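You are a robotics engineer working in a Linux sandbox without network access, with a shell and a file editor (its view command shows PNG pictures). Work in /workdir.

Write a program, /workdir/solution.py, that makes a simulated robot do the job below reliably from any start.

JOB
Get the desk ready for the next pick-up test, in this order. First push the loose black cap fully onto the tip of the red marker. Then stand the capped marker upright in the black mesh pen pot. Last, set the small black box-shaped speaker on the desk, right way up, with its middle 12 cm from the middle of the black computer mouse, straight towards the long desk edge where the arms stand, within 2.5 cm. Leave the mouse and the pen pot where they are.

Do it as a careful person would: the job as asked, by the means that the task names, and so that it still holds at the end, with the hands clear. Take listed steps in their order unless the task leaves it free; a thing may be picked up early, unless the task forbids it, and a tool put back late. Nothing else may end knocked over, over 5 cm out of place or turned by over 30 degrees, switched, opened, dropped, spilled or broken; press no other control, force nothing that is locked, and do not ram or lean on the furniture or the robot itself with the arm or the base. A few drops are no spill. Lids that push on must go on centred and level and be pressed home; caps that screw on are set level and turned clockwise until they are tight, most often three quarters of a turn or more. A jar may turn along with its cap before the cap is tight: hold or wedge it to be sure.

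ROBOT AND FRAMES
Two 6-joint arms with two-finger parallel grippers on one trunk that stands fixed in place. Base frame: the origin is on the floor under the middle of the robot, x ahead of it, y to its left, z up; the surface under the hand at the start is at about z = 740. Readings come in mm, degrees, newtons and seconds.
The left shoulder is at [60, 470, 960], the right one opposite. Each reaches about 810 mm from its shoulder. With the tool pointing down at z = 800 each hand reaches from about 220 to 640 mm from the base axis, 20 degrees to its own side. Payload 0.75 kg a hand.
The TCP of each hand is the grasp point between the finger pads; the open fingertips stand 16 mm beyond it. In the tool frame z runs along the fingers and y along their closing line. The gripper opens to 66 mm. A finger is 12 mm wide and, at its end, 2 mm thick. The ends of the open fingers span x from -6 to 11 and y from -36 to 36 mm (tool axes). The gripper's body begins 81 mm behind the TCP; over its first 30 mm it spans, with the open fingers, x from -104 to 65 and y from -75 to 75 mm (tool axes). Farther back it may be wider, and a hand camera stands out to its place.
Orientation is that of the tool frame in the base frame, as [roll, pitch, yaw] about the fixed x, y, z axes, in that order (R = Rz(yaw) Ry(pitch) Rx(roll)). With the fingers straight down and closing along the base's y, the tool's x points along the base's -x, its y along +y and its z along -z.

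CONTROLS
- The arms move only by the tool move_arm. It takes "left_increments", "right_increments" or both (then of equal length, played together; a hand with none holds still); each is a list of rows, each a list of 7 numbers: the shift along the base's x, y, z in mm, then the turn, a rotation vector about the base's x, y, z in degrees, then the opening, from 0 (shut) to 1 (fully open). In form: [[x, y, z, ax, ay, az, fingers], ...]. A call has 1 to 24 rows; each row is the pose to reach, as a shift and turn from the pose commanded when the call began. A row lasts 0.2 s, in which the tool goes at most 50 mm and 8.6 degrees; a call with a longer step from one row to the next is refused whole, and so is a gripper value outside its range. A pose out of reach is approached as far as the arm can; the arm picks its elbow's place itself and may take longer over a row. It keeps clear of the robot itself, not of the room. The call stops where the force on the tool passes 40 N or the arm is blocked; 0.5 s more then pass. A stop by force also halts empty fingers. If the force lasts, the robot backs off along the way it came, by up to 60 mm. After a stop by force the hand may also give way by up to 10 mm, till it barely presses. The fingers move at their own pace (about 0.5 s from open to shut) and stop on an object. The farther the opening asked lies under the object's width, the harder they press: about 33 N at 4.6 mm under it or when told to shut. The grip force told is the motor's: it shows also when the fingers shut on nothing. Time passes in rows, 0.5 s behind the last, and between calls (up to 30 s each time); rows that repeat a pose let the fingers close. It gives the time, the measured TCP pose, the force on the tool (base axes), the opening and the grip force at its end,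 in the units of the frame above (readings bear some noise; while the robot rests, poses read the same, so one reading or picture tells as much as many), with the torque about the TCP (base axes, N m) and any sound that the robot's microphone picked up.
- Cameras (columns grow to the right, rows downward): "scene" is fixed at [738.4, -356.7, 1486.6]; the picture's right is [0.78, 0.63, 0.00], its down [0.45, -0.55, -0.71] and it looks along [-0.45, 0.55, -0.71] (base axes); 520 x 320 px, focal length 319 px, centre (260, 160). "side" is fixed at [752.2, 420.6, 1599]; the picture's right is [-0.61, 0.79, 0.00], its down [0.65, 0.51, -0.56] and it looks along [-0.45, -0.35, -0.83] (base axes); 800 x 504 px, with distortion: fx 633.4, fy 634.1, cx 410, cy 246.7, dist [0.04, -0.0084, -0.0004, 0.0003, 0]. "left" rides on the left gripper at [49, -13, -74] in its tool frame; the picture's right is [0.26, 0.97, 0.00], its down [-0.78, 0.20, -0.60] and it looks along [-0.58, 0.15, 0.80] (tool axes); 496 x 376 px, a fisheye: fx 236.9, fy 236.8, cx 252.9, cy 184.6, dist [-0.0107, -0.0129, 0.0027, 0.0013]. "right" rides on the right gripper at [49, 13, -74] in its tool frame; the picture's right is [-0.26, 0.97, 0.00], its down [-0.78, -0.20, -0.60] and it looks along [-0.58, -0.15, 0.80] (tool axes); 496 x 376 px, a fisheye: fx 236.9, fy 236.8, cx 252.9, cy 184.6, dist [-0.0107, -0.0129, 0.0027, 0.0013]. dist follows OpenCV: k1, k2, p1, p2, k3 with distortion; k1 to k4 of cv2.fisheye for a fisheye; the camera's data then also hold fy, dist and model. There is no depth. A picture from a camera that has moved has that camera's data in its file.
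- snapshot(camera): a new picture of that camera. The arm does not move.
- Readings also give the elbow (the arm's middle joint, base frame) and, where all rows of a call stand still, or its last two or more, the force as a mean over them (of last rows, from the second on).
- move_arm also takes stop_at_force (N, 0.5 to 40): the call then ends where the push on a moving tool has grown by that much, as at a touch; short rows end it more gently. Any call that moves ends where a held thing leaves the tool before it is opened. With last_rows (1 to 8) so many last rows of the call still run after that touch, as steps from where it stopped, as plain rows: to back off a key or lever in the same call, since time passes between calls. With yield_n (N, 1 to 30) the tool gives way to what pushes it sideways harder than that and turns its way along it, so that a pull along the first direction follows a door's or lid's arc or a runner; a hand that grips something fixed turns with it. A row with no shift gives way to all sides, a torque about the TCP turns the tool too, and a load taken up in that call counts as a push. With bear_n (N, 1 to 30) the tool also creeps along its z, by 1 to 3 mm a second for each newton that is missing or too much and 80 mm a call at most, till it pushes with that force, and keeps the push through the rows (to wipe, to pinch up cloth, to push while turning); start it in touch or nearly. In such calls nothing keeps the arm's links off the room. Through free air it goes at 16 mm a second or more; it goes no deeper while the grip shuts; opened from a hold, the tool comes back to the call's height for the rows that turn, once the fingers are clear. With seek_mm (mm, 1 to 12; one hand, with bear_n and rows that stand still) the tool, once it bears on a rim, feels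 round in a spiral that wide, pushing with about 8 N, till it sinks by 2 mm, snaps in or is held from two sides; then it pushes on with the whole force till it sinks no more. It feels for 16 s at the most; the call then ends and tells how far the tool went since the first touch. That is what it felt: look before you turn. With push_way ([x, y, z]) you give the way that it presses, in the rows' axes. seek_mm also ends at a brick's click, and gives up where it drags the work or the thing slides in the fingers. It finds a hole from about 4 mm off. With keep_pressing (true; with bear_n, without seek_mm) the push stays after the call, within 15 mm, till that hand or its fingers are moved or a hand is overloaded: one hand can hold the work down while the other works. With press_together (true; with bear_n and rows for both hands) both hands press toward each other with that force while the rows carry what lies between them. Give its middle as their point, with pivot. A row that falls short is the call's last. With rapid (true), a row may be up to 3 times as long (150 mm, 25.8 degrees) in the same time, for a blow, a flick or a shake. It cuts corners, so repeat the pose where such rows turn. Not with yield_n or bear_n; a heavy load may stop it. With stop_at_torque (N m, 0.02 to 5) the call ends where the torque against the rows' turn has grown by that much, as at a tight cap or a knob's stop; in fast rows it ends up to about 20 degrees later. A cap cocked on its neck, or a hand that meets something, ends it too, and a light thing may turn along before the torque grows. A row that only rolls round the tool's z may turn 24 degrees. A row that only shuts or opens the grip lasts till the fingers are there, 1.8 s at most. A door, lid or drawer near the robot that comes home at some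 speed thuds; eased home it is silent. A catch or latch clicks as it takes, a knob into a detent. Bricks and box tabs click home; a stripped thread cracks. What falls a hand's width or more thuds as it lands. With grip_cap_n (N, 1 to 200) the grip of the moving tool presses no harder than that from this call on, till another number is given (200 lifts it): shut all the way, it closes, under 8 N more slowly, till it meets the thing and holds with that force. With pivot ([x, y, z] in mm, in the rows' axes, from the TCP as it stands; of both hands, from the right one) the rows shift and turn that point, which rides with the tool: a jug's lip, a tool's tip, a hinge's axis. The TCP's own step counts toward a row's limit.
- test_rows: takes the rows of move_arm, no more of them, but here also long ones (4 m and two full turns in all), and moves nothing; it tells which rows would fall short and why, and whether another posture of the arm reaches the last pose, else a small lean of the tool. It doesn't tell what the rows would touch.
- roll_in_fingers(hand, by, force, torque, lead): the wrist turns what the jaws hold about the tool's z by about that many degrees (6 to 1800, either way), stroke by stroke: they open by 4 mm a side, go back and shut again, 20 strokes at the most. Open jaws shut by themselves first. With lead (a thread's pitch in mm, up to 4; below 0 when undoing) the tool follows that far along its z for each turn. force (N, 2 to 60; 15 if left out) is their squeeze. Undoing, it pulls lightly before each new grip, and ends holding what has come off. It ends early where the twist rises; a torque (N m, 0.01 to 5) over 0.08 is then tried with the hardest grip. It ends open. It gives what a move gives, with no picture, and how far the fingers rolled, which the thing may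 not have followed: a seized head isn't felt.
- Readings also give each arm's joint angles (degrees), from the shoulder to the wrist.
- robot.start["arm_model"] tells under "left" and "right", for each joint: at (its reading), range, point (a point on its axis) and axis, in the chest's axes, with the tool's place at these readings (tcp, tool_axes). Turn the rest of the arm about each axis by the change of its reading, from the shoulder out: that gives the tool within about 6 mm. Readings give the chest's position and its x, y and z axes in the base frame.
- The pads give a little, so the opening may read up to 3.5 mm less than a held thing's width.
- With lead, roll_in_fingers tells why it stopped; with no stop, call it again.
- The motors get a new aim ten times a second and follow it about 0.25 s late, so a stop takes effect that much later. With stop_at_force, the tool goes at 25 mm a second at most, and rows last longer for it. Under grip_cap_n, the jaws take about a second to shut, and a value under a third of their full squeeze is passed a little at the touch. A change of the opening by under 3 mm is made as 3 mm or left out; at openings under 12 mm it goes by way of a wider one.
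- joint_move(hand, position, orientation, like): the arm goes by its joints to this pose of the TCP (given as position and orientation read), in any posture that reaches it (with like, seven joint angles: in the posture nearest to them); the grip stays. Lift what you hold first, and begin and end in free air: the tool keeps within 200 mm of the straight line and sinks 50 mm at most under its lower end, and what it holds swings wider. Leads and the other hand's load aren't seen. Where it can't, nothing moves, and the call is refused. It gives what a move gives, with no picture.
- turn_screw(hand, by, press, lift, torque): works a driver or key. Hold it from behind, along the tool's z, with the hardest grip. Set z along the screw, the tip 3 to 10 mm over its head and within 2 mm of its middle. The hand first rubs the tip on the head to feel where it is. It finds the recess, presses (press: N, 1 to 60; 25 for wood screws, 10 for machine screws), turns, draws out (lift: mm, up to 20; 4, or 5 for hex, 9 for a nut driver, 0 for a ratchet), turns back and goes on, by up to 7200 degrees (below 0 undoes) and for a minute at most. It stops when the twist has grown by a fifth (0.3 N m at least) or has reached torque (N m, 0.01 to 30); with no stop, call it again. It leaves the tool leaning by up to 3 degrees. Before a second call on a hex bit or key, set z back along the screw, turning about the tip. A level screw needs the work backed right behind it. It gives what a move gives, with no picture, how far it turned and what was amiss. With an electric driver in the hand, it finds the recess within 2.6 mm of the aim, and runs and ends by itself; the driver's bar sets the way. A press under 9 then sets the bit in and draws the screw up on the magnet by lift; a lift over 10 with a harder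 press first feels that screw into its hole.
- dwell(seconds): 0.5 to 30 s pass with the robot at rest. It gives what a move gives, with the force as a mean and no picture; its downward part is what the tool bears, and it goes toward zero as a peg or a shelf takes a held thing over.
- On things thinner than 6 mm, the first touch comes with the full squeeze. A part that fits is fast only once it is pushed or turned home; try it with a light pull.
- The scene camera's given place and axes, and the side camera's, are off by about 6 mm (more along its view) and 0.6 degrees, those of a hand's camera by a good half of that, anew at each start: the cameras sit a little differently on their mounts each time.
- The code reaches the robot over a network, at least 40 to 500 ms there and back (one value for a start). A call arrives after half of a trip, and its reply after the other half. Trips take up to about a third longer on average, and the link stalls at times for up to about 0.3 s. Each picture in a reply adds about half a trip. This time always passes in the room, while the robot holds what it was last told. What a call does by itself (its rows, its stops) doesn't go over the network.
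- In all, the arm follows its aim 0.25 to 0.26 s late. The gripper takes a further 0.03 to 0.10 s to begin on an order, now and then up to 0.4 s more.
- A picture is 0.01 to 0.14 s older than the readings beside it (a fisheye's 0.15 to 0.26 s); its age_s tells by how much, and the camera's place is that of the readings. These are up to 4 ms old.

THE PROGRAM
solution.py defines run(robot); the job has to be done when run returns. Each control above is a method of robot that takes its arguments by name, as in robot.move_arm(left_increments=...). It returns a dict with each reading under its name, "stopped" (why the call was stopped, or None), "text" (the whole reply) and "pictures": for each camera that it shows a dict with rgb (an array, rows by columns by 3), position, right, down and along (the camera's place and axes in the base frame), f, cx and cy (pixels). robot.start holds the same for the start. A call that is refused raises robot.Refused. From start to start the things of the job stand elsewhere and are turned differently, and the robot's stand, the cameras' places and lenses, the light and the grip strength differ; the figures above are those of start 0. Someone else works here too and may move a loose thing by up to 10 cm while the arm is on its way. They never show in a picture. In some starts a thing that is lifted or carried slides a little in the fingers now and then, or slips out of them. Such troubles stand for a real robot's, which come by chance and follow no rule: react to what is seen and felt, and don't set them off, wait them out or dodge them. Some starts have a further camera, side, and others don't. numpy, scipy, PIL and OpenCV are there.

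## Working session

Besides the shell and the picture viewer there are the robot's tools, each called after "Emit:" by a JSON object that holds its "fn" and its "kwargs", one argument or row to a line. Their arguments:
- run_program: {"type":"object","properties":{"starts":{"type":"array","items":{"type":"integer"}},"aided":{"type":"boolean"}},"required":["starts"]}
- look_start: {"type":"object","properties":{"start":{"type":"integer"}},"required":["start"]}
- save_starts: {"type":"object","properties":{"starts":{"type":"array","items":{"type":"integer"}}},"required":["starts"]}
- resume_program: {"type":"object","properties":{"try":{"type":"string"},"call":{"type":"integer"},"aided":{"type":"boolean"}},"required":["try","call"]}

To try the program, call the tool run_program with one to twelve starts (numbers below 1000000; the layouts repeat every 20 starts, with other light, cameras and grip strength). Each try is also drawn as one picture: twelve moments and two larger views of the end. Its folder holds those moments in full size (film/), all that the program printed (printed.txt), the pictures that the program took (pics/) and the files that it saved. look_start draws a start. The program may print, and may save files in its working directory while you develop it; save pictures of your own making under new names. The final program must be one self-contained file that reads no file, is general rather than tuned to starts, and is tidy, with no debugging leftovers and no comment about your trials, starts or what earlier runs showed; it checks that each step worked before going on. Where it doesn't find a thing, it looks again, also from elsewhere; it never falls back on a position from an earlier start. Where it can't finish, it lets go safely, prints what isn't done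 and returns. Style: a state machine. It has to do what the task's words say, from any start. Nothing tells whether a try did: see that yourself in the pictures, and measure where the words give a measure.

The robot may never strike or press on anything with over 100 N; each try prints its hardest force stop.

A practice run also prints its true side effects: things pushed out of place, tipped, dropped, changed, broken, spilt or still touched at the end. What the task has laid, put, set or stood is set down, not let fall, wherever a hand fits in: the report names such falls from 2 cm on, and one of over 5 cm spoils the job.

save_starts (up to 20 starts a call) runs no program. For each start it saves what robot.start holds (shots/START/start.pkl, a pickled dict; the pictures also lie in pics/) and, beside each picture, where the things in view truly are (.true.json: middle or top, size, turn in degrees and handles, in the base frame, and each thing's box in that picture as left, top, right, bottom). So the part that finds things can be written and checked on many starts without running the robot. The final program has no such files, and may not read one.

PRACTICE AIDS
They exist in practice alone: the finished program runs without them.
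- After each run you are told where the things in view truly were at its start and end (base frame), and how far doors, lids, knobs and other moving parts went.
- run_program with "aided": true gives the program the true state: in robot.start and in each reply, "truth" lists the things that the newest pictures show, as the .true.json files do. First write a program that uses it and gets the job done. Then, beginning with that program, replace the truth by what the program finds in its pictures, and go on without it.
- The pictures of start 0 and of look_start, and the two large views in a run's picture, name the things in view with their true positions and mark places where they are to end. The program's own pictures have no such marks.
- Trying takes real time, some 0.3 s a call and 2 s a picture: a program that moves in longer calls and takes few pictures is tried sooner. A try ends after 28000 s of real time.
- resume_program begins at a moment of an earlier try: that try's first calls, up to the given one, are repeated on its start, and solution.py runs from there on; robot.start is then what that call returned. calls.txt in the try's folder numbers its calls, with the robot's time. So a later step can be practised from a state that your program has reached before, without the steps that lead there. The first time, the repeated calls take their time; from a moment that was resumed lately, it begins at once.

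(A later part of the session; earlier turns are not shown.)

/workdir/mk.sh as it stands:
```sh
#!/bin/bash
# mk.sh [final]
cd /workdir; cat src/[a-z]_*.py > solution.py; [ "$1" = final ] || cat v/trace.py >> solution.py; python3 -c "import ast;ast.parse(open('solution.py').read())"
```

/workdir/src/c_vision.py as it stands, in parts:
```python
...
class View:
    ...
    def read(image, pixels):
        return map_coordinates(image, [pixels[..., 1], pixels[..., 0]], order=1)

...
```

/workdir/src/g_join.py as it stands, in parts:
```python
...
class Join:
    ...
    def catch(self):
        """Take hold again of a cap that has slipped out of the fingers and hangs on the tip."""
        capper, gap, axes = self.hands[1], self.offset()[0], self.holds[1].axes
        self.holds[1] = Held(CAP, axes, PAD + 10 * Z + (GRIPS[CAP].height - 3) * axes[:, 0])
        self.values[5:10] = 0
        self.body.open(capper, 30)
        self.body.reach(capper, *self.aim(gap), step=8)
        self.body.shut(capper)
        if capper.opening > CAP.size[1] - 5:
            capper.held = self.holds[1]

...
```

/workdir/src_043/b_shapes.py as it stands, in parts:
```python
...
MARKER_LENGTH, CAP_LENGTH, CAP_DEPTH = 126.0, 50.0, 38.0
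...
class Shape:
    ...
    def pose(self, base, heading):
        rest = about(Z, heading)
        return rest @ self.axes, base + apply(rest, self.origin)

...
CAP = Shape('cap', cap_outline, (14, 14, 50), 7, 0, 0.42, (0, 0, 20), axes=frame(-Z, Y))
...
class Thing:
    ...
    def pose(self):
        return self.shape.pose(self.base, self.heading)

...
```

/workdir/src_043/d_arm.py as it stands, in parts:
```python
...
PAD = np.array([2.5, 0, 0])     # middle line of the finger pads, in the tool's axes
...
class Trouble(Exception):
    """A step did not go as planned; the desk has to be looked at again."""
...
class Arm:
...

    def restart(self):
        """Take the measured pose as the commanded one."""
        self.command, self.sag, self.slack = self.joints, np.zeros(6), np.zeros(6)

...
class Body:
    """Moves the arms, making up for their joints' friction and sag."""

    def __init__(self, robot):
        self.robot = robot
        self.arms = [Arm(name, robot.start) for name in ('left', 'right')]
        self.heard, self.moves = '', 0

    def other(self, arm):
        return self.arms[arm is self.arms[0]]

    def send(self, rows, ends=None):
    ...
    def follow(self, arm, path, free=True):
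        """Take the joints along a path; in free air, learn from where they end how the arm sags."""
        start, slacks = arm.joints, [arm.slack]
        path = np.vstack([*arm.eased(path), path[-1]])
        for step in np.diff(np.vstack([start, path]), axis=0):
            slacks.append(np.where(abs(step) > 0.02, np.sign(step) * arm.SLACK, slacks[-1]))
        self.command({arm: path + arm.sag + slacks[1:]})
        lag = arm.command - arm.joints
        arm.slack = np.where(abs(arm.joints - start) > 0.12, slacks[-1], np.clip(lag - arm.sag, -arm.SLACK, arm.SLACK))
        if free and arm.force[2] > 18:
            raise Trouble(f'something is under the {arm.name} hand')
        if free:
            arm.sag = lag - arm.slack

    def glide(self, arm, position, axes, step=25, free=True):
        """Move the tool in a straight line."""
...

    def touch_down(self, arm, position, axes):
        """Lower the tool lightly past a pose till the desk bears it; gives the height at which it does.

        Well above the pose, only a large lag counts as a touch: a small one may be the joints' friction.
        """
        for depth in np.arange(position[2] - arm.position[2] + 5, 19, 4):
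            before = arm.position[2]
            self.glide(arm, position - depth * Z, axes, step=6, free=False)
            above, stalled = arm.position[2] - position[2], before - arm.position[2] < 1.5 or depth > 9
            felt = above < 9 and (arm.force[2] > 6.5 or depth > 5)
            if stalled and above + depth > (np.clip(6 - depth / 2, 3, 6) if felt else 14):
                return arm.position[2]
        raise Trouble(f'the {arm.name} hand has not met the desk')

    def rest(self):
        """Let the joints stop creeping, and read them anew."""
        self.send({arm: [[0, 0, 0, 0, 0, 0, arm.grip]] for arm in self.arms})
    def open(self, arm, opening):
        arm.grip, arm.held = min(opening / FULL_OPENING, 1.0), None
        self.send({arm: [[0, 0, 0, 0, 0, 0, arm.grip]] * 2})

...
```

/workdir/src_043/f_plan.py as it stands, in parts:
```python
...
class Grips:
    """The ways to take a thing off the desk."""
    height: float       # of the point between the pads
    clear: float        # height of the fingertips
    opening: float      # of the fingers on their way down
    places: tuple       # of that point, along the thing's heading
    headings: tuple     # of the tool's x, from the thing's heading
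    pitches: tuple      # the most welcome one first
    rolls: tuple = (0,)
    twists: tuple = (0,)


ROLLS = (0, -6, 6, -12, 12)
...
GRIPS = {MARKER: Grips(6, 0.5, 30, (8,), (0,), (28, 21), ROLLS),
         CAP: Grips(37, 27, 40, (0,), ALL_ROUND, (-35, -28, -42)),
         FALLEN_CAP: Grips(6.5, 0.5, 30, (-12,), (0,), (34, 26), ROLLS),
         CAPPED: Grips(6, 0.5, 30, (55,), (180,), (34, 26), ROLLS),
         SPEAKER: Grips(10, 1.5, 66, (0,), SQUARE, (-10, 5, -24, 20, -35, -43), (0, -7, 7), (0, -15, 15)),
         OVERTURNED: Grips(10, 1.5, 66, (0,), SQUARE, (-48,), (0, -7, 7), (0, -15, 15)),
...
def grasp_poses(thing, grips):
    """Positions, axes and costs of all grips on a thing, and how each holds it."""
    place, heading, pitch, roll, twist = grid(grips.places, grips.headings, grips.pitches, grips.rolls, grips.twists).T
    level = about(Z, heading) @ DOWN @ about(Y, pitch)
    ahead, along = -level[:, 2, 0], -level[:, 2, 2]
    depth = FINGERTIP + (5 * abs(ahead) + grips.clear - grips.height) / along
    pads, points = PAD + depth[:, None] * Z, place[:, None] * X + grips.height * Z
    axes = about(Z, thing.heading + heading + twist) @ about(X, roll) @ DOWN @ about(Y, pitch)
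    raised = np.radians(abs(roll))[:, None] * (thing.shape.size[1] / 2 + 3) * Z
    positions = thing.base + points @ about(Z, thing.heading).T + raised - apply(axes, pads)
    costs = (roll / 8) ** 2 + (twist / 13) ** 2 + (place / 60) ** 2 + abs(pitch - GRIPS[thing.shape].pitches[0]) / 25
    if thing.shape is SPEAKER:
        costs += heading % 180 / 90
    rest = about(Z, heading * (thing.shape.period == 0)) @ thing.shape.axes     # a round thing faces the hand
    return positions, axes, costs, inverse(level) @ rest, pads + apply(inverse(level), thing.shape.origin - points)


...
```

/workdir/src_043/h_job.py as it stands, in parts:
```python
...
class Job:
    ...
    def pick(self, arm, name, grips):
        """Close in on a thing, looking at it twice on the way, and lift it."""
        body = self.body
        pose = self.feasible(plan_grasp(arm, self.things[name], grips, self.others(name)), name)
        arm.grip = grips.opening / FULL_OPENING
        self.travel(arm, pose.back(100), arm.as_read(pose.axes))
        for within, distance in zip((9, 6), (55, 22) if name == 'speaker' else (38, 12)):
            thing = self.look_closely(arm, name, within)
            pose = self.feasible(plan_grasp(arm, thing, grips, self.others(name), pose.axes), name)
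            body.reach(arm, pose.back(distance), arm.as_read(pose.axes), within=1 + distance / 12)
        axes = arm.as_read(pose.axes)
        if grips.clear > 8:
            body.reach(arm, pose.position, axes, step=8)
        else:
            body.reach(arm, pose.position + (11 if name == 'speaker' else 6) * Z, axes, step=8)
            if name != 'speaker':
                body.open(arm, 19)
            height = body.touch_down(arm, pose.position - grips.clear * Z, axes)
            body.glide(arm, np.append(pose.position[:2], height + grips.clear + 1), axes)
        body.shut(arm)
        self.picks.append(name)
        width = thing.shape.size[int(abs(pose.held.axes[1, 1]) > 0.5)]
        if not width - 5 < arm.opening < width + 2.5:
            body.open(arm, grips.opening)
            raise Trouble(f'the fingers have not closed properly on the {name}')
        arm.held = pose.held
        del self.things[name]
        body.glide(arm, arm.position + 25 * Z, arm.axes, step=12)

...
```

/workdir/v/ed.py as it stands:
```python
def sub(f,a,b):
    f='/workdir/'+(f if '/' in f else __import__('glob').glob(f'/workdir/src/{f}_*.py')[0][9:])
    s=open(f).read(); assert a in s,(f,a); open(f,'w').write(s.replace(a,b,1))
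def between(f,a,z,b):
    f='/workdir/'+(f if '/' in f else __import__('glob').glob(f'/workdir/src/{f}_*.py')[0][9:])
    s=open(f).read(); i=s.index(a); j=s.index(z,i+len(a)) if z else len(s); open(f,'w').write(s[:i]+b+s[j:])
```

View /workdir/v/a.png

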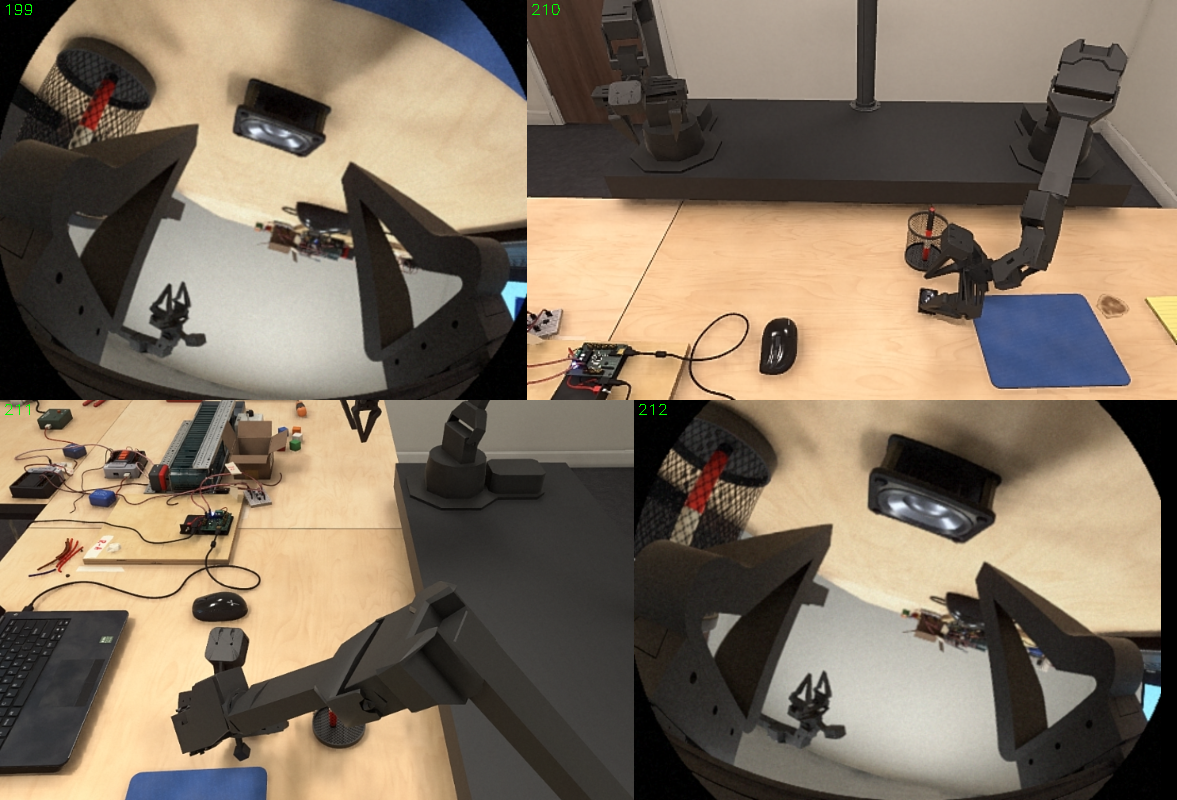

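```bash
cd /workdir && python3 - <<'E'
exec(open('/workdir/v/ed.py').read())
sub('g','(GRIPS[CAP].height - 3) * axes[:, 0])','0.6 * CAP_LENGTH * axes[:, 0])')
between('d','    def touch_down','    def rest','''    def touch_down(self, arm, position, axes):
        """Lower the tool lightly past a pose till the desk bears it; gives the height at which it does.

        Well above the pose, only a large lag or force counts as a touch: a small one may be the joints' friction.
        """
        for depth in np.arange(position[2] - arm.position[2] + 5, 19, 4):
            before = arm.position[2]
            self.glide(arm, position - depth * Z, axes, step=6, free=False)
            above, stalled = arm.position[2] - position[2], before - arm.position[2] < 1.5 or depth > 9
            felt = above < 9 and (arm.force[2] > 6.5 or depth > 5)
            lag = np.clip(6 - depth / 2, 3, 6) if felt else 14
            if stalled and (above + depth > lag or arm.force[2] > self.FIRM_PUSH):
                return arm.position[2]
        raise Trouble(f'the {arm.name} hand has not met the desk')

''')
sub('d','if free and arm.force[2] > 18:','if free and arm.force[2] > self.FIRM_PUSH:')
sub('d','''    """Moves the arms, making up for their joints' friction and sag."""
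''','''    """Moves the arms, making up for their joints' friction and sag."""
    FIRM_PUSH = 18      # an upward force that the joints' friction does not explain
''')
sub('h','''            body.glide(arm, np.append(pose.position[:2], height + grips.clear + 1), axes)
''','''            if height > pose.position[2] + 11:
                raise Trouble(f'a finger has landed on the {name}')
            body.glide(arm, np.append(pose.position[:2], height + grips.clear + 1), axes)
''')
sub('h','''        if not width - 5 < arm.opening < width + 2.5:''','''        if not width - (3.7 if name == 'cap' else 5) < arm.opening < width + 2.5:''')
sub('f','''    twists: tuple = (0,)
''','''    twists: tuple = (0,)
    offset: float = 0   # of the point between the pads from their middle line, along the tool's x
''')
sub('f',"ALL_ROUND, (-35, -28, -42)),","ALL_ROUND, (-35, -28, -42), offset=-2),")
sub('f','pads, points = PAD + depth[:, None] * Z,','pads, points = PAD + grips.offset * X + depth[:, None] * Z,')
E
./mk.sh; rm -rf src_045; cp -r src src_045
```

```text
(no output)
```

Emit:
{"fn": "run_program", "kwargs": {
  "starts": [81,85,86,87,88,89,90,91,92,93,94,95],
  "aided": true
}}

```text
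start 81: the program ran to its end; ended at 410 s after 224 calls; force stops 0; side effects: red marker is still touched; picture: runs/045_start81/film.png
truly, at the start (base frame, mm): red marker middle [413.0, 0.0, 746.0], turned -90.0 degrees; pen pot middle [437.0, 79.0, 789.0], turned 167.0 degrees; small speaker middle [646.0, 113.0, 750.0], turned 170.0 degrees; desk top [595.0, -350.0, 740.0], turned -90.0 degrees; computer mouse middle [505.0, -84.0, 760.0], turned -89.0 degrees; red marker cap middle [500.0, -20.0, 765.0], turned -90.0 degrees; main mouse button middle [531.0, -71.0, 763.0], turned to -0.0 degrees (shut 0.0, open 2.0); menu mouse button middle [535.0, -96.0, 762.0], turned to -0.0 degrees (shut 0.0, open 2.0); scroll wheel middle [536.0, -83.0, 761.0], turned to -0.0 degrees (shut 0.0, open 360.0); mouse mat middle [520.0, 320.0, 742.0], turned -87.0 degrees; small usb plug middle [592.0, -362.0, 772.0], turned -2.0 degrees
truly, at the end (base frame, mm): red marker middle [333.0, 379.0, 987.0], turned -106.0 degrees; pen pot middle [437.0, 79.0, 789.0], turned 167.0 degrees; small speaker middle [646.0, 113.0, 750.0], turned 170.0 degrees; desk top [595.0, -350.0, 740.0], turned -90.0 degrees; computer mouse middle [505.0, -84.0, 760.0], turned -89.0 degrees; mouse mat middle [520.0, 320.0, 742.0], turned -87.0 degrees; first signal lead middle [534.0, -570.0, 779.0]; small usb plug middle [592.0, -362.0, 772.0], turned -2.0 degrees; second signal lead middle [535.0, -603.0, 789.0]; wide tape strip middle [550.0, -526.0, 740.0], turned -90.0 degrees; plain tape flag middle [578.0, -552.0, 781.0], turned -107.0 degrees; wired breadboard middle [526.0, -595.0, 744.0], turned -70.0 degrees; green circuit board middle [626.0, -443.0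, 769.0], turned -92.0 degrees; input tape flag middle [583.0, -614.0, 817.0], turned -92.0 degrees; second board lead middle [629.0, -524.0, 812.0]; first board lead middle [640.0, -507.0, 801.0]
truly, parts that move: main mouse button turns from 0 (shut) to 2 (open) degrees: -0 at the start, -0 to -0 on the way, -0 at the end; menu mouse button turns from 0 (shut) to 2 (open) degrees: -0 at the start, -0 to -0 on the way, -0 at the end; scroll wheel turns from 0 (shut) to 360 (open) degrees: -0 at the start, -0 to -0 on the way, -0 at the end; board power socket slides from 0 (shut) to 0 (open) mm: 0 at the start, 0 to 0 on the way, 0 at the end; board usb socket slides from 0 (shut) to 0 (open) mm: 0 at the start, 0 to 0 on the way, 0 at the end; second charger bay slides from 0 (shut) to 0 (open) mm: -0 at the start, -0 to -0 on the way, -0 at the end
fetch_parts: moved meanwhile: marker
pass_on: something is under the left hand
pass_on: the hand cannot get at the desk
pass_on: the hand cannot get at the bare desk
pass_on: the hand cannot get at the bare desk
pass_on: the hand cannot get at the bare desk
pass_on: the hand cannot get at the bare desk
pass_on: the hand cannot get at the bare desk
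pass_on: the hand cannot get at the bare desk
pass_on: the hand cannot get at the bare desk
pass_on: the hand cannot get at the bare desk
pass_on: the hand cannot get at the bare desk
pass_on: the hand cannot get at the bare desk
pass_on: the hand cannot get at the bare desk
give_up: the hand cannot get at the bare desk
Not done: capping the marker; standing the marker in the pot; setting the speaker down before the mouse
225 calls, picks ['marker'] pecks 0

start 85: the program ran to its end; ended at 362 s after 226 calls; force stops 0; side effects: none; picture: runs/045_start85/film.png
truly, at the start (base frame, mm): red marker middle [413.0, -50.0, 746.0], turned -90.0 degrees; pen pot middle [375.0, 90.0, 789.0], turned -26.0 degrees; small speaker middle [578.0, 1.0, 750.0], turned -27.0 degrees; desk top [595.0, -400.0, 740.0], turned -90.0 degrees; computer mouse middle [640.0, -103.0, 760.0], turned -89.0 degrees; red marker cap middle [500.0, -70.0, 765.0], turned -90.0 degrees; mouse mat middle [520.0, 270.0, 742.0], turned -87.0 degrees; small usb plug middle [592.0, -412.0, 772.0], turned -2.0 degrees; menu mouse button middle [670.0, -115.0, 762.0], turned to -0.0 degrees (shut 0.0, open 2.0); main mouse button middle [666.0, -90.0, 763.0], turned to -0.0 degrees (shut 0.0, open 2.0); scroll wheel middle [671.0, -102.0, 761.0], turned to -0.0 degrees (shut 0.0, open 360.0); usb cable middle [665.0, -285.0, 747.0]; round power plug middle [645.0, -434.0, 774.0], turned -2.0 degrees
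truly, at the end (base frame, mm): red marker middle [388.0, 92.0, 807.0], turned 14.0 degrees; pen pot middle [375.0, 90.0, 789.0], turned -26.0 degrees; small speaker middle [510.0, -101.0, 750.0], turned -106.0 degrees; desk top [595.0, -400.0, 740.0], turned -90.0 degrees; computer mouse middle [640.0, -103.0, 760.0], turned -89.0 degrees; red marker cap middle [388.0, 92.0, 857.0], turned -10.0 degrees; mouse mat middle [520.0, 270.0, 742.0], turned -87.0 degrees; small usb plug middle [592.0, -412.0, 772.0], turned -2.0 degrees; usb cable middle [665.0, -285.0, 747.0]; menu mouse button middle [670.0, -115.0, 762.0], turned to -0.0 degrees (shut 0.0, open 2.0); round power plug middle [645.0, -434.0, 774.0], turned -2.0 degrees; main mouse button middle [666.0, -90.0, 763.0], turned to -0.0 degrees (shut 0.0, open 2.0); scroll wheel middle [671.0, -102.0, 761.0], turned to -0.0 degrees (shut 0.0, open 360.0)
truly, parts that move: menu mouse button turns from 0 (shut) to 2 (open) degrees: -0 at the start, -0 to -0 on the way, -0 at the end; main mouse button turns from 0 (shut) to 2 (open) degrees: -0 at the start, -0 to -0 on the way, -0 at the end; scroll wheel turns from 0 (shut) to 360 (open) degrees: -0 at the start, -0 to -0 on the way, -0 at the end; board power socket slides from 0 (shut) to 0 (open) mm: 0 at the start, 0 to 0 on the way, 0 at the end; back arrow key slides from 0 (shut) to 2 (open) mm: -0 at the start, -0 to -0 on the way, -0 at the end; second alt key slides from 0 (shut) to 2 (open) mm: -0 at the start, -0 to -0 on the way, -0 at the end; second ctrl key slides from 0 (shut) to 2 (open) mm: -0 at the start, -0 to -0 on the way, -0 at the end; space key slides from 0 (shut) to 2 (open) mm: -0 at the start, -0 to -0 on the way, -0 at the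 end
The desk is ready.
227 calls, picks ['marker', 'cap', 'speaker'] pecks 1

start 86: the program ran to its end; ended at 397 s after 231 calls; force stops 0; side effects: none; picture: runs/045_start86/film.png
truly, at the start (base frame, mm): red marker middle [413.0, 50.0, 746.0], turned -90.0 degrees; pen pot middle [291.0, 280.0, 789.0], turned -48.0 degrees; small speaker middle [495.0, 214.0, 750.0], turned 103.0 degrees; desk top [595.0, -300.0, 740.0], turned -90.0 degrees; computer mouse middle [641.0, -58.0, 760.0], turned -89.0 degrees; red marker cap middle [500.0, 30.0, 765.0], turned -90.0 degrees; small usb plug middle [592.0, -312.0, 772.0], turned -2.0 degrees; main mouse button middle [667.0, -45.0, 763.0], turned to -0.0 degrees (shut 0.0, open 2.0); menu mouse button middle [671.0, -70.0, 762.0], turned to -0.0 degrees (shut 0.0, open 2.0); scroll wheel middle [672.0, -57.0, 761.0], turned to -0.0 degrees (shut 0.0, open 360.0); usb cable middle [665.0, -185.0, 747.0]
truly, at the end (base frame, mm): red marker middle [301.0, 288.0, 807.0], turned -136.0 degrees; pen pot middle [291.0, 280.0, 789.0], turned -48.0 degrees; small speaker middle [522.0, -63.0, 750.0], turned 139.0 degrees; desk top [595.0, -300.0, 740.0], turned -90.0 degrees; computer mouse middle [641.0, -58.0, 760.0], turned -89.0 degrees; red marker cap middle [301.0, 288.0, 857.0], turned -34.0 degrees; small usb plug middle [592.0, -312.0, 772.0], turned -2.0 degrees; mouse mat middle [520.0, 370.0, 742.0], turned -87.0 degrees; round power plug middle [645.0, -334.0, 774.0], turned -2.0 degrees; green circuit board middle [626.0, -393.0, 769.0], turned -92.0 degrees; board power socket middle [645.0, -350.0, 774.0], slid to 0.0 (shut 0.0, open 0.0); first signal lead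 middle [534.0, -520.0, 779.0]; wide tape strip middle [551.0, -476.0, 740.0], turned -90.0 degrees; first lead plug middle [506.0, -526.0, 756.0], turned -70.0 degrees; usb cable middle [665.0, -185.0, 747.0]; plain tape flag middle [578.0, -502.0, 781.0], turned -107.0 degrees
truly, parts that move: main mouse button turns from 0 (shut) to 2 (open) degrees: -0 at the start, -0 to -0 on the way, -0 at the end; menu mouse button turns from 0 (shut) to 2 (open) degrees: -0 at the start, -0 to -0 on the way, -0 at the end; scroll wheel turns from 0 (shut) to 360 (open) degrees: -0 at the start, -0 to -0 on the way, -0 at the end; back arrow key slides from 0 (shut) to 2 (open) mm: -0 at the start, -0 to -0 on the way, -0 at the end; second alt key slides from 0 (shut) to 2 (open) mm: -0 at the start, -0 to -0 on the way, -0 at the end; down arrow key slides from 0 (shut) to 2 (open) mm: -0 at the start, -0 to -0 on the way, -0 at the end; second ctrl key slides from 0 (shut) to 2 (open) mm: -0 at the start, -0 to -0 on the way, -0 at the end; space key slides from 0 (shut) to 2 (open) mm: -0 at the start, -0 to -0 on the way, -0 at the end
The desk is ready.
232 calls, picks ['marker', 'cap', 'speaker'] pecks 2

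start 87: the program ran to its end; ended at 540 s after 336 calls; force stops 2, the hardest at 40 N; side effects: none; picture: runs/045_start87/film.png
truly, at the start (base frame, mm): red marker middle [413.0, 0.0, 746.0], turned -90.0 degrees; pen pot middle [355.0, 294.0, 789.0], turned 42.0 degrees; small speaker middle [521.0, 143.0, 750.0], turned 22.0 degrees; desk top [595.0, -350.0, 740.0], turned -90.0 degrees; computer mouse middle [452.0, -123.0, 760.0], turned -89.0 degrees; main mouse button middle [478.0, -110.0, 763.0], turned to -0.0 degrees (shut 0.0, open 2.0); red marker cap middle [500.0, -20.0, 765.0], turned -90.0 degrees; scroll wheel middle [483.0, -122.0, 761.0], turned to -0.0 degrees (shut 0.0, open 360.0); menu mouse button middle [482.0, -135.0, 762.0], turned to -0.0 degrees (shut 0.0, open 2.0); mouse mat middle [520.0, 320.0, 742.0], turned -87.0 degrees
truly, at the end (base frame, mm): red marker middle [353.0, 270.0, 807.0], turned 87.0 degrees; pen pot middle [355.0, 294.0, 789.0], turned 42.0 degrees; small speaker middle [327.0, -120.0, 750.0], turned -68.0 degrees; desk top [595.0, -350.0, 740.0], turned -90.0 degrees; computer mouse middle [452.0, -123.0, 760.0], turned -89.0 degrees; red marker cap middle [352.0, 261.0, 856.0], turned -167.0 degrees; menu mouse button middle [482.0, -135.0, 762.0], turned to -0.0 degrees (shut 0.0, open 2.0); scroll wheel middle [483.0, -122.0, 761.0], turned to -0.0 degrees (shut 0.0, open 360.0); main mouse button middle [478.0, -110.0, 763.0], turned to -0.0 degrees (shut 0.0, open 2.0); mouse mat middle [520.0, 320.0, 742.0], turned -87.0 degrees; small usb plug middle [592.0, -362.0, 772.0], turned -2.0 degrees; round power plug middle [645.0, -384.0, 774.0], turned -2.0 degrees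; seventh lead plug middle [626.0, -439.0, 785.0], turned -92.0 degrees; eighth lead plug middle [618.0, -450.0, 785.0], turned -92.0 degrees; board power socket middle [645.0, -400.0, 774.0], slid to 0.0 (shut 0.0, open 0.0); usb cable middle [665.0, -235.0, 747.0]
truly, parts that move: main mouse button turns from 0 (shut) to 2 (open) degrees: -0 at the start, -0 to -0 on the way, -0 at the end; scroll wheel turns from 0 (shut) to 360 (open) degrees: -0 at the start, -0 to -0 on the way, -0 at the end; menu mouse button turns from 0 (shut) to 2 (open) degrees: -0 at the start, -0 to -0 on the way, -0 at the end; back arrow key slides from 0 (shut) to 2 (open) mm: -0 at the start, -0 to -0 on the way, -0 at the end; second alt key slides from 0 (shut) to 2 (open) mm: -0 at the start, -0 to -0 on the way, -0 at the end; down arrow key slides from 0 (shut) to 2 (open) mm: -0 at the start, -0 to -0 on the way, -0 at the end; second ctrl key slides from 0 (shut) to 2 (open) mm: -0 at the start, -0 to -0 on the way, -0 at the end; space key slides from 0 (shut) to 2 (open) mm: -0 at the start, -0 to -0 on the way, -0 at the end
fetch_parts: moved meanwhile: marker
fetch_parts: stopped in row 4 (right hand): the force on the tool passed its limit at 40 N (the readings are from after the stop); the commanded pose is now the measured one
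survey: stopped in row 7 (right hand): the force on the tool passed its limit at 40 N (the readings are from after the stop); the commanded pose is now the measured one
The desk is ready.
337 calls, picks ['marker', 'cap', 'speaker'] pecks 11

start 88: the program ran to its end; ended at 357 s after 235 calls; force stops 0; side effects: none; picture: runs/045_start88/film.png
truly, at the start (base frame, mm): red marker middle [463.0, 0.0, 746.0], turned -90.0 degrees; pen pot middle [333.0, 244.0, 789.0], turned 53.0 degrees; small speaker middle [600.0, 151.0, 750.0], turned 114.0 degrees; desk top [645.0, -350.0, 740.0], turned -90.0 degrees; computer mouse middle [503.0, -149.0, 760.0], turned -89.0 degrees; red marker cap middle [550.0, -20.0, 765.0], turned -90.0 degrees; main mouse button middle [529.0, -136.0, 763.0], turned to -0.0 degrees (shut 0.0, open 2.0); mouse mat middle [570.0, 320.0, 742.0], turned -87.0 degrees; scroll wheel middle [534.0, -148.0, 761.0], turned to -0.0 degrees (shut 0.0, open 360.0); menu mouse button middle [533.0, -161.0, 762.0], turned to -0.0 degrees (shut 0.0, open 2.0)
truly, at the end (base frame, mm): red marker middle [328.0, 233.0, 807.0], turned -106.0 degrees; pen pot middle [333.0, 244.0, 789.0], turned 53.0 degrees; small speaker middle [379.0, -155.0, 750.0], turned 131.0 degrees; desk top [645.0, -350.0, 740.0], turned -90.0 degrees; computer mouse middle [503.0, -149.0, 760.0], turned -89.0 degrees; red marker cap middle [329.0, 233.0, 857.0], turned -166.0 degrees; menu mouse button middle [533.0, -161.0, 762.0], turned to -0.0 degrees (shut 0.0, open 2.0); main mouse button middle [529.0, -136.0, 763.0], turned to -0.0 degrees (shut 0.0, open 2.0); scroll wheel middle [534.0, -148.0, 761.0], turned to -0.0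 degrees (shut 0.0, open 360.0); mouse mat middle [570.0, 320.0, 742.0], turned -87.0 degrees; small usb plug middle [642.0, -362.0, 772.0], turned -2.0 degrees; board usb socket middle [641.0, -399.0, 772.0], slid to 0.0 (shut 0.0, open 0.0)
truly, parts that move: main mouse button turns from 0 (shut) to 2 (open) degrees: -0 at the start, -0 to -0 on the way, -0 at the end; scroll wheel turns from 0 (shut) to 360 (open) degrees: -0 at the start, -0 to -0 on the way, -0 at the end; menu mouse button turns from 0 (shut) to 2 (open) degrees: -0 at the start, -0 to -0 on the way, -0 at the end; space key slides from 0 (shut) to 2 (open) mm: -0 at the start, -0 to -0 on the way, -0 at the end; board usb socket slides from 0 (shut) to 0 (open) mm: 0 at the start, 0 to 0 on the way, 0 at the end; alt key slides from 0 (shut) to 2 (open) mm: -0 at the start, -0 to -0 on the way, -0 at the end; menu key slides from 0 (shut) to 2 (open) mm: -0 at the start, -0 to -0 on the way, -0 at the end; back arrow key slides from 0 (shut) to 2 (open) mm: -0 at the start, -0 to -0 on the way, -0 at the end
The desk is ready.
236 calls, picks ['marker', 'cap', 'speaker'] pecks 5

start 89: the program ran to its end; ended at 477 s after 303 calls; force stops 0; side effects: none; picture: runs/045_start89/film.png
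truly, at the start (base frame, mm): red marker middle [413.0, -50.0, 746.0], turned -90.0 degrees; pen pot middle [267.0, 40.0, 789.0], turned 10.0 degrees; small speaker middle [570.0, -69.0, 750.0], turned -155.0 degrees; desk top [595.0, -400.0, 740.0], turned -90.0 degrees; computer mouse middle [617.0, -145.0, 760.0], turned -89.0 degrees; red marker cap middle [500.0, -70.0, 765.0], turned -90.0 degrees; mouse mat middle [520.0, 270.0, 742.0], turned -87.0 degrees; main mouse button middle [643.0, -132.0, 763.0], turned to -0.0 degrees (shut 0.0, open 2.0); menu mouse button middle [647.0, -157.0, 762.0], turned to -0.0 degrees (shut 0.0, open 2.0); scroll wheel middle [648.0, -144.0, 761.0], turned to -0.0 degrees (shut 0.0, open 360.0)
truly, at the end (base frame, mm): red marker middle [274.0, 63.0, 807.0], turned -103.0 degrees; pen pot middle [267.0, 40.0, 789.0], turned 10.0 degrees; small speaker middle [496.0, -143.0, 750.0], turned 154.0 degrees; desk top [595.0, -400.0, 740.0], turned -90.0 degrees; computer mouse middle [617.0, -145.0, 760.0], turned -89.0 degrees; red marker cap middle [276.0, 72.0, 856.0], turned 3.0 degrees; mouse mat middle [520.0, 269.0, 742.0], turned -87.0 degrees; small usb plug middle [592.0, -412.0, 772.0], turned -2.0 degrees; menu mouse button middle [647.0, -157.0, 762.0], turned to -0.0 degrees (shut 0.0, open 2.0); board usb socket middle [591.0, -449.0, 772.0], slid to 0.0 (shut 0.0, open 0.0); main mouse button middle [643.0, -132.0, 763.0], turned to -0.0 degrees (shut 0.0, open 2.0); scroll wheel middle [648.0, -144.0, 761.0], turned to -0.0 degrees (shut 0.0, open 360.0); usb cable middle [665.0, -285.0, 747.0]; round power plug middle [645.0, -434.0, 774.0], turned -2.0 degrees; board power socket middle [645.0,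 -450.0, 774.0], slid to 0.0 (shut 0.0, open 0.0); seventh lead plug middle [626.0, -488.0, 785.0], turned -92.0 degrees
truly, parts that move: main mouse button turns from 0 (shut) to 2 (open) degrees: -0 at the start, -0 to -0 on the way, -0 at the end; menu mouse button turns from 0 (shut) to 2 (open) degrees: -0 at the start, -0 to -0 on the way, -0 at the end; scroll wheel turns from 0 (shut) to 360 (open) degrees: -0 at the start, -0 to -0 on the way, -0 at the end; board usb socket slides from 0 (shut) to 0 (open) mm: 0 at the start, 0 to 0 on the way, 0 at the end; back arrow key slides from 0 (shut) to 2 (open) mm: -0 at the start, -0 to -0 on the way, -0 at the end; down arrow key slides from 0 (shut) to 2 (open) mm: -0 at the start, -0 to -0 on the way, -0 at the end; space key slides from 0 (shut) to 2 (open) mm: -0 at the start, -0 to -0 on the way, -0 at the end; second ctrl key slides from 0 (shut) to 2 (open) mm: -0 at the start, -0 to -0 on the way, -0 at the end
fetch_parts: moved meanwhile: marker
The desk is ready.
304 calls, picks ['marker', 'marker', 'cap', 'speaker'] pecks 1

start 90: the program ran to its end; ended at 377 s after 224 calls; force stops 0; side effects: none; picture: runs/045_start90/film.png
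truly, at the start (base frame, mm): red marker middle [413.0, -50.0, 746.0], turned -90.0 degrees; pen pot middle [330.0, 43.0, 789.0], turned -43.0 degrees; small speaker middle [571.0, 5.0, 750.0], turned -35.0 degrees; desk top [595.0, -400.0, 740.0], turned -90.0 degrees; computer mouse middle [429.0, -190.0, 760.0], turned -89.0 degrees; main mouse button middle [455.0, -177.0, 763.0], turned to -0.0 degrees (shut 0.0, open 2.0); menu mouse button middle [459.0, -202.0, 762.0], turned to -0.0 degrees (shut 0.0, open 2.0); scroll wheel middle [460.0, -189.0, 761.0], turned to -0.0 degrees (shut 0.0, open 360.0); red marker cap middle [500.0, -70.0, 765.0], turned -90.0 degrees; mouse mat middle [520.0, 270.0, 742.0], turned -87.0 degrees; small usb plug middle [592.0, -412.0, 772.0], turned -2.0 degrees; usb cable middle [665.0, -285.0, 747.0]; board usb socket middle [591.0, -449.0, 772.0], slid to 0.0 (shut 0.0, open 0.0); round power plug middle [645.0, -434.0, 774.0], turned -2.0 degrees
truly, at the end (base frame, mm): red marker middle [323.0, 30.0, 807.0], turned -118.0 degrees; pen pot middle [330.0, 43.0, 789.0], turned -43.0 degrees; small speaker middle [306.0, -183.0, 750.0], turned -171.0 degrees; desk top [595.0, -400.0, 740.0], turned -90.0 degrees; computer mouse middle [429.0, -190.0, 760.0], turned -89.0 degrees; red marker cap middle [323.0, 30.0, 857.0], turned -146.0 degrees; menu mouse button middle [459.0, -202.0, 762.0], turned to -0.0 degrees (shut 0.0, open 2.0); main mouse button middle [455.0, -177.0, 763.0], turned to -0.0 degrees (shut 0.0, open 2.0); scroll wheel middle [460.0, -189.0, 761.0], turned to -0.0 degrees (shut 0.0, open 360.0); mouse mat middle [520.0, 270.0, 742.0], turned -87.0 degrees; small usb plug middle [592.0, -412.0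, 772.0], turned -2.0 degrees; board usb socket middle [591.0, -449.0, 772.0], slid to 0.0 (shut 0.0, open 0.0); usb cable middle [665.0, -285.0, 747.0]; round power plug middle [645.0, -434.0, 774.0], turned -2.0 degrees; board power socket middle [645.0, -450.0, 774.0], slid to 0.0 (shut 0.0, open 0.0)
truly, parts that move: main mouse button turns from 0 (shut) to 2 (open) degrees: -0 at the start, -0 to -0 on the way, -0 at the end; menu mouse button turns from 0 (shut) to 2 (open) degrees: -0 at the start, -0 to -0 on the way, -0 at the end; scroll wheel turns from 0 (shut) to 360 (open) degrees: -0 at the start, -0 to -0 on the way, -0 at the end; board usb socket slides from 0 (shut) to 0 (open) mm: 0 at the start, 0 to 0 on the way, 0 at the end; board power socket slides from 0 (shut) to 0 (open) mm: 0 at the start, 0 to 0 on the way, 0 at the end; space key slides from 0 (shut) to 2 (open) mm: -0 at the start, -0 to -0 on the way, -0 at the end; alt key slides from 0 (shut) to 2 (open) mm: -0 at the start, -0 to -0 on the way, -0 at the end; menu key slides from 0 (shut) to 2 (open) mm: -0 at the start, -0 to -0 on the way, -0 at the end
The desk is ready.
225 calls, picks ['marker', 'cap', 'speaker'] pecks 2

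start 91: the program ran to its end; ended at 401 s after 276 calls; force stops 0; side effects: none; picture: runs/045_start91/film.png
truly, at the start (base frame, mm): red marker middle [413.0, 0.0, 746.0], turned -90.0 degrees; pen pot middle [310.0, 211.0, 789.0], turned -20.0 degrees; small speaker middle [463.0, 53.0, 750.0], turned -14.0 degrees; desk top [595.0, -350.0, 740.0], turned -90.0 degrees; computer mouse middle [423.0, -187.0, 760.0], turned -89.0 degrees; main mouse button middle [449.0, -174.0, 763.0], turned to -0.0 degrees (shut 0.0, open 2.0); scroll wheel middle [454.0, -186.0, 761.0], turned to -0.0 degrees (shut 0.0, open 360.0); menu mouse button middle [453.0, -199.0, 762.0], turned to -0.0 degrees (shut 0.0, open 2.0); red marker cap middle [500.0, -20.0, 765.0], turned -90.0 degrees; mouse mat middle [520.0, 320.0, 742.0], turned -87.0 degrees
truly, at the end (base frame, mm): red marker middle [331.0, 222.0, 807.0], turned -147.0 degrees; pen pot middle [310.0, 211.0, 789.0], turned -20.0 degrees; small speaker middle [303.0, -184.0, 750.0], turned 50.0 degrees; desk top [595.0, -350.0, 740.0], turned -90.0 degrees; computer mouse middle [423.0, -187.0, 760.0], turned -89.0 degrees; red marker cap middle [338.0, 227.0, 856.0], turned -7.0 degrees; menu mouse button middle [453.0, -199.0, 762.0], turned to -0.0 degrees (shut 0.0, open 2.0); main mouse button middle [449.0, -174.0, 763.0], turned to -0.0 degrees (shut 0.0, open 2.0); scroll wheel middle [454.0, -186.0, 761.0], turned to -0.0 degrees (shut 0.0, open 360.0); mouse mat middle [520.0, 320.0, 742.0], turned -87.0 degrees; small usb plug middle [592.0, -362.0, 772.0], turned -2.0 degrees; board usb socket middle [591.0, -399.0, 772.0], slid to 0.0 (shut 0.0, open 0.0); round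 power plug middle [645.0, -384.0, 774.0], turned -2.0 degrees; seventh lead plug middle [626.0, -438.0, 785.0], turned -92.0 degrees; eighth lead plug middle [619.0, -450.0, 785.0], turned -92.0 degrees; usb cable middle [665.0, -235.0, 747.0]
truly, parts that move: main mouse button turns from 0 (shut) to 2 (open) degrees: -0 at the start, -0 to -0 on the way, -0 at the end; scroll wheel turns from 0 (shut) to 360 (open) degrees: -0 at the start, -0 to -0 on the way, -0 at the end; menu mouse button turns from 0 (shut) to 2 (open) degrees: -0 at the start, -0 to -0 on the way, -0 at the end; board usb socket slides from 0 (shut) to 0 (open) mm: 0 at the start, 0 to 0 on the way, 0 at the end; space key slides from 0 (shut) to 2 (open) mm: -0 at the start, -0 to -0 on the way, -0 at the end; second shift key slides from 0 (shut) to 2 (open) mm: -0 at the start, -0 to -0 on the way, -0 at the end; board power socket slides from 0 (shut) to 0 (open) mm: 0 at the start, 0 to 0 on the way, 0 at the end; second alt key slides from 0 (shut) to 2 (open) mm: -0 at the start, -0 to -0 on the way, -0 at the end
The desk is ready.
277 calls, picks ['marker', 'cap', 'speaker'] pecks 25

start 92: the program ran to its end; ended at 369 s after 245 calls; force stops 0; side effects: none; picture: runs/045_start92/film.png
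truly, at the start (base frame, mm): red marker middle [413.0, -50.0, 746.0], turned -90.0 degrees; pen pot middle [320.0, 239.0, 789.0], turned 173.0 degrees; small speaker middle [554.0, 105.0, 750.0], turned -147.0 degrees; desk top [595.0, -400.0, 740.0], turned -90.0 degrees; computer mouse middle [604.0, -84.0, 760.0], turned -89.0 degrees; red marker cap middle [500.0, -70.0, 765.0], turned -90.0 degrees
truly, at the end (base frame, mm): red marker middle [313.0, 217.0, 807.0], turned -102.0 degrees; pen pot middle [320.0, 239.0, 789.0], turned 173.0 degrees; small speaker middle [474.0, -80.0, 750.0], turned 152.0 degrees; desk top [595.0, -400.0, 740.0], turned -90.0 degrees; computer mouse middle [604.0, -84.0, 760.0], turned -89.0 degrees; red marker cap middle [311.0, 207.0, 856.0], turned -149.0 degrees; mouse mat middle [520.0, 270.0, 742.0], turned -87.0 degrees; small usb plug middle [592.0, -412.0, 772.0], turned -2.0 degrees; board usb socket middle [591.0, -449.0, 772.0], slid to 0.0 (shut 0.0, open 0.0); menu mouse button middle [634.0, -96.0, 762.0], turned to -0.0 degrees (shut 0.0, open 2.0); scroll wheel middle [635.0, -83.0, 761.0], turned to -0.0 degrees (shut 0.0, open 360.0); main mouse button middle [630.0, -71.0, 763.0], turned to -0.0 degrees (shut 0.0, open 2.0); usb cable middle [665.0, -285.0, 747.0]; round power plug middle [645.0, -434.0, 774.0], turned -2.0 degrees; board power socket middle [645.0, -450.0, 774.0], slid to 0.0 (shut 0.0, open 0.0)
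truly, parts that move: main mouse button turns from 0 (shut) to 2 (open) degrees: -0 at the start, -0 to -0 on the way, -0 at the end; scroll wheel turns from 0 (shut) to 360 (open) degrees: -0 at the start, -0 to -0 on the way, -0 at the end; menu mouse button turns from 0 (shut) to 2 (open) degrees: -0 at the start, -0 to -0 on the way, -0 at the end; back arrow key slides from 0 (shut) to 2 (open) mm: -0 at the start, -0 to -0 on the way, -0 at the end; second alt key slides from 0 (shut) to 2 (open) mm: -0 at the start, -0 to -0 on the way, -0 at the end; down arrow key slides from 0 (shut) to 2 (open) mm: -0 at the start, -0 to -0 on the way, -0 at the end; second ctrl key slides from 0 (shut) to 2 (open) mm: -0 at the start, -0 to -0 on the way, -0 at the end; space key slides from 0 (shut) to 2 (open) mm: -0 at the start, -0 to -0 on the way, -0 at the end
The desk is ready.
246 calls, picks ['marker', 'cap', 'speaker'] pecks 4

start 93: the program ran to its end; ended at 1478 s after 758 calls; force stops 0; side effects: speaker tipped; speaker was dropped, not set down; small speaker was let fall 22 cm into its place; picture: runs/045_start93/film.png
truly, at the start (base frame, mm): red marker middle [463.0, 50.0, 746.0], turned -90.0 degrees; pen pot middle [452.0, 180.0, 789.0], turned -35.0 degrees; small speaker middle [674.0, 130.0, 750.0], turned -29.0 degrees; desk top [645.0, -300.0, 740.0], turned -90.0 degrees; computer mouse middle [665.0, -48.0, 760.0], turned -89.0 degrees; red marker cap middle [550.0, 30.0, 765.0], turned -90.0 degrees
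truly, at the end (base frame, mm): red marker middle [437.0, 189.0, 802.0], turned -155.0 degrees; pen pot middle [451.0, 179.0, 789.0], turned -24.0 degrees; small speaker middle [448.0, 190.0, 767.0], turned -155.0 degrees; desk top [645.0, -300.0, 740.0], turned -90.0 degrees; computer mouse middle [665.0, -48.0, 760.0], turned -89.0 degrees; red marker cap middle [446.0, 211.0, 846.0], turned 144.0 degrees; mouse mat middle [570.0, 370.0, 742.0], turned -87.0 degrees; first signal lead middle [584.0, -520.0, 779.0]; second signal lead middle [585.0, -553.0, 789.0]; wide tape strip middle [601.0, -476.0, 740.0], turned -90.0 degrees; wired breadboard middle [576.0, -544.0, 744.0], turned -70.0 degrees; plain tape flag middle [628.0, -502.0, 781.0], turned -107.0 degrees; sixth signal lead middle [542.0, -622.0, 750.0]; input tape flag middle [633.0, -564.0, 817.0], turned -92.0 degrees; small usb plug middle [642.0, -312.0, 772.0], turned -1.0 degrees; left carton flap middle [602.0, -627.0, 811.0], turned to -0.0 degrees (shut 180.0, open 0.0)
truly, parts that move: main mouse button turns from 0 (shut) to 2 (open) degrees: -0 at the start, -0 to -0 on the way, -0 at the end; scroll wheel turns from 0 (shut) to 360 (open) degrees: -0 at the start, -0 to -0 on the way, -0 at the end; menu mouse button turns from 0 (shut) to 2 (open) degrees: -0 at the start, -0 to -0 on the way, -0 at the end; back arrow key slides from 0 (shut) to 2 (open) mm: -0 at the start, -0 to -0 on the way, -0 at the end; down arrow key slides from 0 (shut) to 2 (open) mm: -0 at the start, -0 to -0 on the way, -0 at the end; second alt key slides from 0 (shut) to 2 (open) mm: -0 at the start, -0 to -0 on the way, -0 at the end; second ctrl key slides from 0 (shut) to 2 (open) mm: -0 at the start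, -0 to -0 on the way, -0 at the end; space key slides from 0 (shut) to 2 (open) mm: -0 at the start, -0 to -0 on the way, -0 at the end
survey: moved meanwhile: speaker
survey: the speaker is not in sight
fetch_speaker: the speaker is not where it was
survey: the speaker is not in sight
survey: the speaker is not in sight
survey: the speaker is not in sight
fetch_speaker: the speaker is not where it was
survey: the speaker is not in sight
fetch_speaker: the speaker is not where it was
survey: the speaker is not in sight
survey: the speaker is not in sight
fetch_speaker: the speaker is not where it was
survey: the speaker is not in sight
survey: the speaker is not in sight
Not done: setting the speaker down before the mouse
759 calls, picks ['marker', 'cap', 'speaker'] pecks 3

start 94: the program ran to its end; ended at 397 s after 278 calls; force stops 0; side effects: none; picture: runs/045_start94/film.png
truly, at the start (base frame, mm): red marker middle [413.0, -50.0, 746.0], turned -90.0 degrees; pen pot middle [297.0, 88.0, 789.0], turned -51.0 degrees; small speaker middle [490.0, 101.0, 750.0], turned -113.0 degrees; desk top [595.0, -400.0, 740.0], turned -90.0 degrees; computer mouse middle [476.0, -202.0, 760.0], turned -89.0 degrees; red marker cap middle [500.0, -70.0, 765.0], turned -90.0 degrees; main mouse button middle [502.0, -189.0, 763.0], turned to -0.0 degrees (shut 0.0, open 2.0); scroll wheel middle [507.0, -201.0, 761.0], turned to -0.0 degrees (shut 0.0, open 360.0); menu mouse button middle [506.0, -214.0, 762.0], turned to -0.0 degrees (shut 0.0, open 2.0); mouse mat middle [520.0, 270.0, 742.0], turned -87.0 degrees
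truly, at the end (base frame, mm): red marker middle [305.0, 69.0, 806.0], turned -43.0 degrees; pen pot middle [297.0, 88.0, 789.0], turned -51.0 degrees; small speaker middle [364.0, -199.0, 750.0], turned 129.0 degrees; desk top [595.0, -400.0, 740.0], turned -90.0 degrees; computer mouse middle [476.0, -202.0, 760.0], turned -89.0 degrees; red marker cap middle [310.0, 57.0, 855.0], turned 43.0 degrees; menu mouse button middle [506.0, -214.0, 762.0], turned to -0.0 degrees (shut 0.0, open 2.0); main mouse button middle [502.0, -189.0, 763.0], turned to -0.0 degrees (shut 0.0, open 2.0); scroll wheel middle [507.0, -201.0, 761.0], turned to -0.0 degrees (shut 0.0, open 360.0); mouse mat middle [520.0, 270.0, 742.0], turned -87.0 degrees; small usb plug middle [592.0, -412.0, 772.0], turned -2.0 degrees; usb cable middle [665.0, -285.0, 747.0]; round power plug middle [645.0, -434.0, 774.0], turned -2.0 degrees; board power socket middle [645.0, -450.0, 774.0], slid to 0.0 (shut 0.0, open 0.0); seventh lead plug middle [626.0, -488.0, 785.0], turned -92.0 degrees; eighth lead plug middle [619.0, -500.0, 785.0], turned -92.0 degrees
truly, parts that move: main mouse button turns from 0 (shut) to 2 (open) degrees: -0 at the start, -0 to -0 on the way, -0 at the end; scroll wheel turns from 0 (shut) to 360 (open) degrees: -0 at the start, -0 to -0 on the way, -0 at the end; menu mouse button turns from 0 (shut) to 2 (open) degrees: -0 at the start, -0 to -0 on the way, -0 at the end; board usb socket slides from 0 (shut) to 0 (open) mm: 0 at the start, 0 to 0 on the way, 0 at the end; space key slides from 0 (shut) to 2 (open) mm: -0 at the start, -0 to -0 on the way, -0 at the end; menu key slides from 0 (shut) to 2 (open) mm: -0 at the start, -0 to -0 on the way, -0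 at the end; fn key slides from 0 (shut) to 2 (open) mm: -0 at the start, -0 to -0 on the way, -0 at the end; second shift key slides from 0 (shut) to 2 (open) mm: -0 at the start, -0 to -0 on the way, -0 at the end
The desk is ready.
279 calls, picks ['marker', 'cap', 'speaker', 'speaker'] pecks 1

start 95: the program ran to its end; ended at 480 s after 293 calls; force stops 0; side effects: none; picture: runs/045_start95/film.png
truly, at the start (base frame, mm): red marker middle [413.0, 0.0, 746.0], turned -90.0 degrees; pen pot middle [328.0, 128.0, 789.0], turned 178.0 degrees; small speaker middle [452.0, 123.0, 750.0], turned 170.0 degrees; desk top [595.0, -350.0, 740.0], turned -90.0 degrees; computer mouse middle [553.0, -146.0, 760.0], turned -89.0 degrees; red marker cap middle [500.0, -20.0, 765.0], turned -90.0 degrees; mouse mat middle [520.0, 320.0, 742.0], turned -87.0 degrees; main mouse button middle [579.0, -132.0, 763.0], turned to -0.0 degrees (shut 0.0, open 2.0); scroll wheel middle [584.0, -144.0, 761.0], turned to -0.0 degrees (shut 0.0, open 360.0); menu mouse button middle [583.0, -157.0, 762.0], turned to -0.0 degrees (shut 0.0, open 2.0)
truly, at the end (base frame, mm): red marker middle [351.0, 135.0, 807.0], turned 21.0 degrees; pen pot middle [328.0, 128.0, 789.0], turned 178.0 degrees; small speaker middle [436.0, -145.0, 750.0], turned -144.0 degrees; desk top [595.0, -350.0, 740.0], turned -90.0 degrees; computer mouse middle [553.0, -146.0, 760.0], turned -89.0 degrees; red marker cap middle [359.0, 140.0, 856.0], turned -5.0 degrees; mouse mat middle [520.0, 320.0, 742.0], turned -87.0 degrees; menu mouse button middle [583.0, -157.0, 762.0], turned to -0.0 degrees (shut 0.0, open 2.0); main mouse button middle [579.0, -132.0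, 763.0], turned to -0.0 degrees (shut 0.0, open 2.0); scroll wheel middle [584.0, -144.0, 761.0], turned to -0.0 degrees (shut 0.0, open 360.0); small usb plug middle [592.0, -362.0, 772.0], turned -2.0 degrees; round power plug middle [645.0, -384.0, 774.0], turned -2.0 degrees; usb cable middle [665.0, -235.0, 747.0]; green circuit board middle [626.0, -443.0, 769.0], turned -92.0 degrees; wide tape strip middle [550.0, -526.0, 740.0], turned -90.0 degrees
truly, parts that move: main mouse button turns from 0 (shut) to 2 (open) degrees: -0 at the start, -0 to -0 on the way, -0 at the end; scroll wheel turns from 0 (shut) to 360 (open) degrees: -0 at the start, -0 to -0 on the way, -0 at the end; menu mouse button turns from 0 (shut) to 2 (open) degrees: -0 at the start, -0 to -0 on the way, -0 at the end; back arrow key slides from 0 (shut) to 2 (open) mm: -0 at the start, -0 to -0 on the way, -0 at the end; second alt key slides from 0 (shut) to 2 (open) mm: -0 at the start, -0 to -0 on the way, -0 at the end; down arrow key slides from 0 (shut) to 2 (open) mm: -0 at the start, -0 to -0 on the way, -0 at the end; second ctrl key slides from 0 (shut) to 2 (open) mm: -0 at the start, -0 to -0 on the way, -0 at the end; space key slides from 0 (shut) to 2 (open) mm: -0 at the start, -0 to -0 on the way, -0 at the end
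The desk is ready.
294 calls, picks ['marker', 'cap', 'speaker', 'speaker'] pecks 1
```

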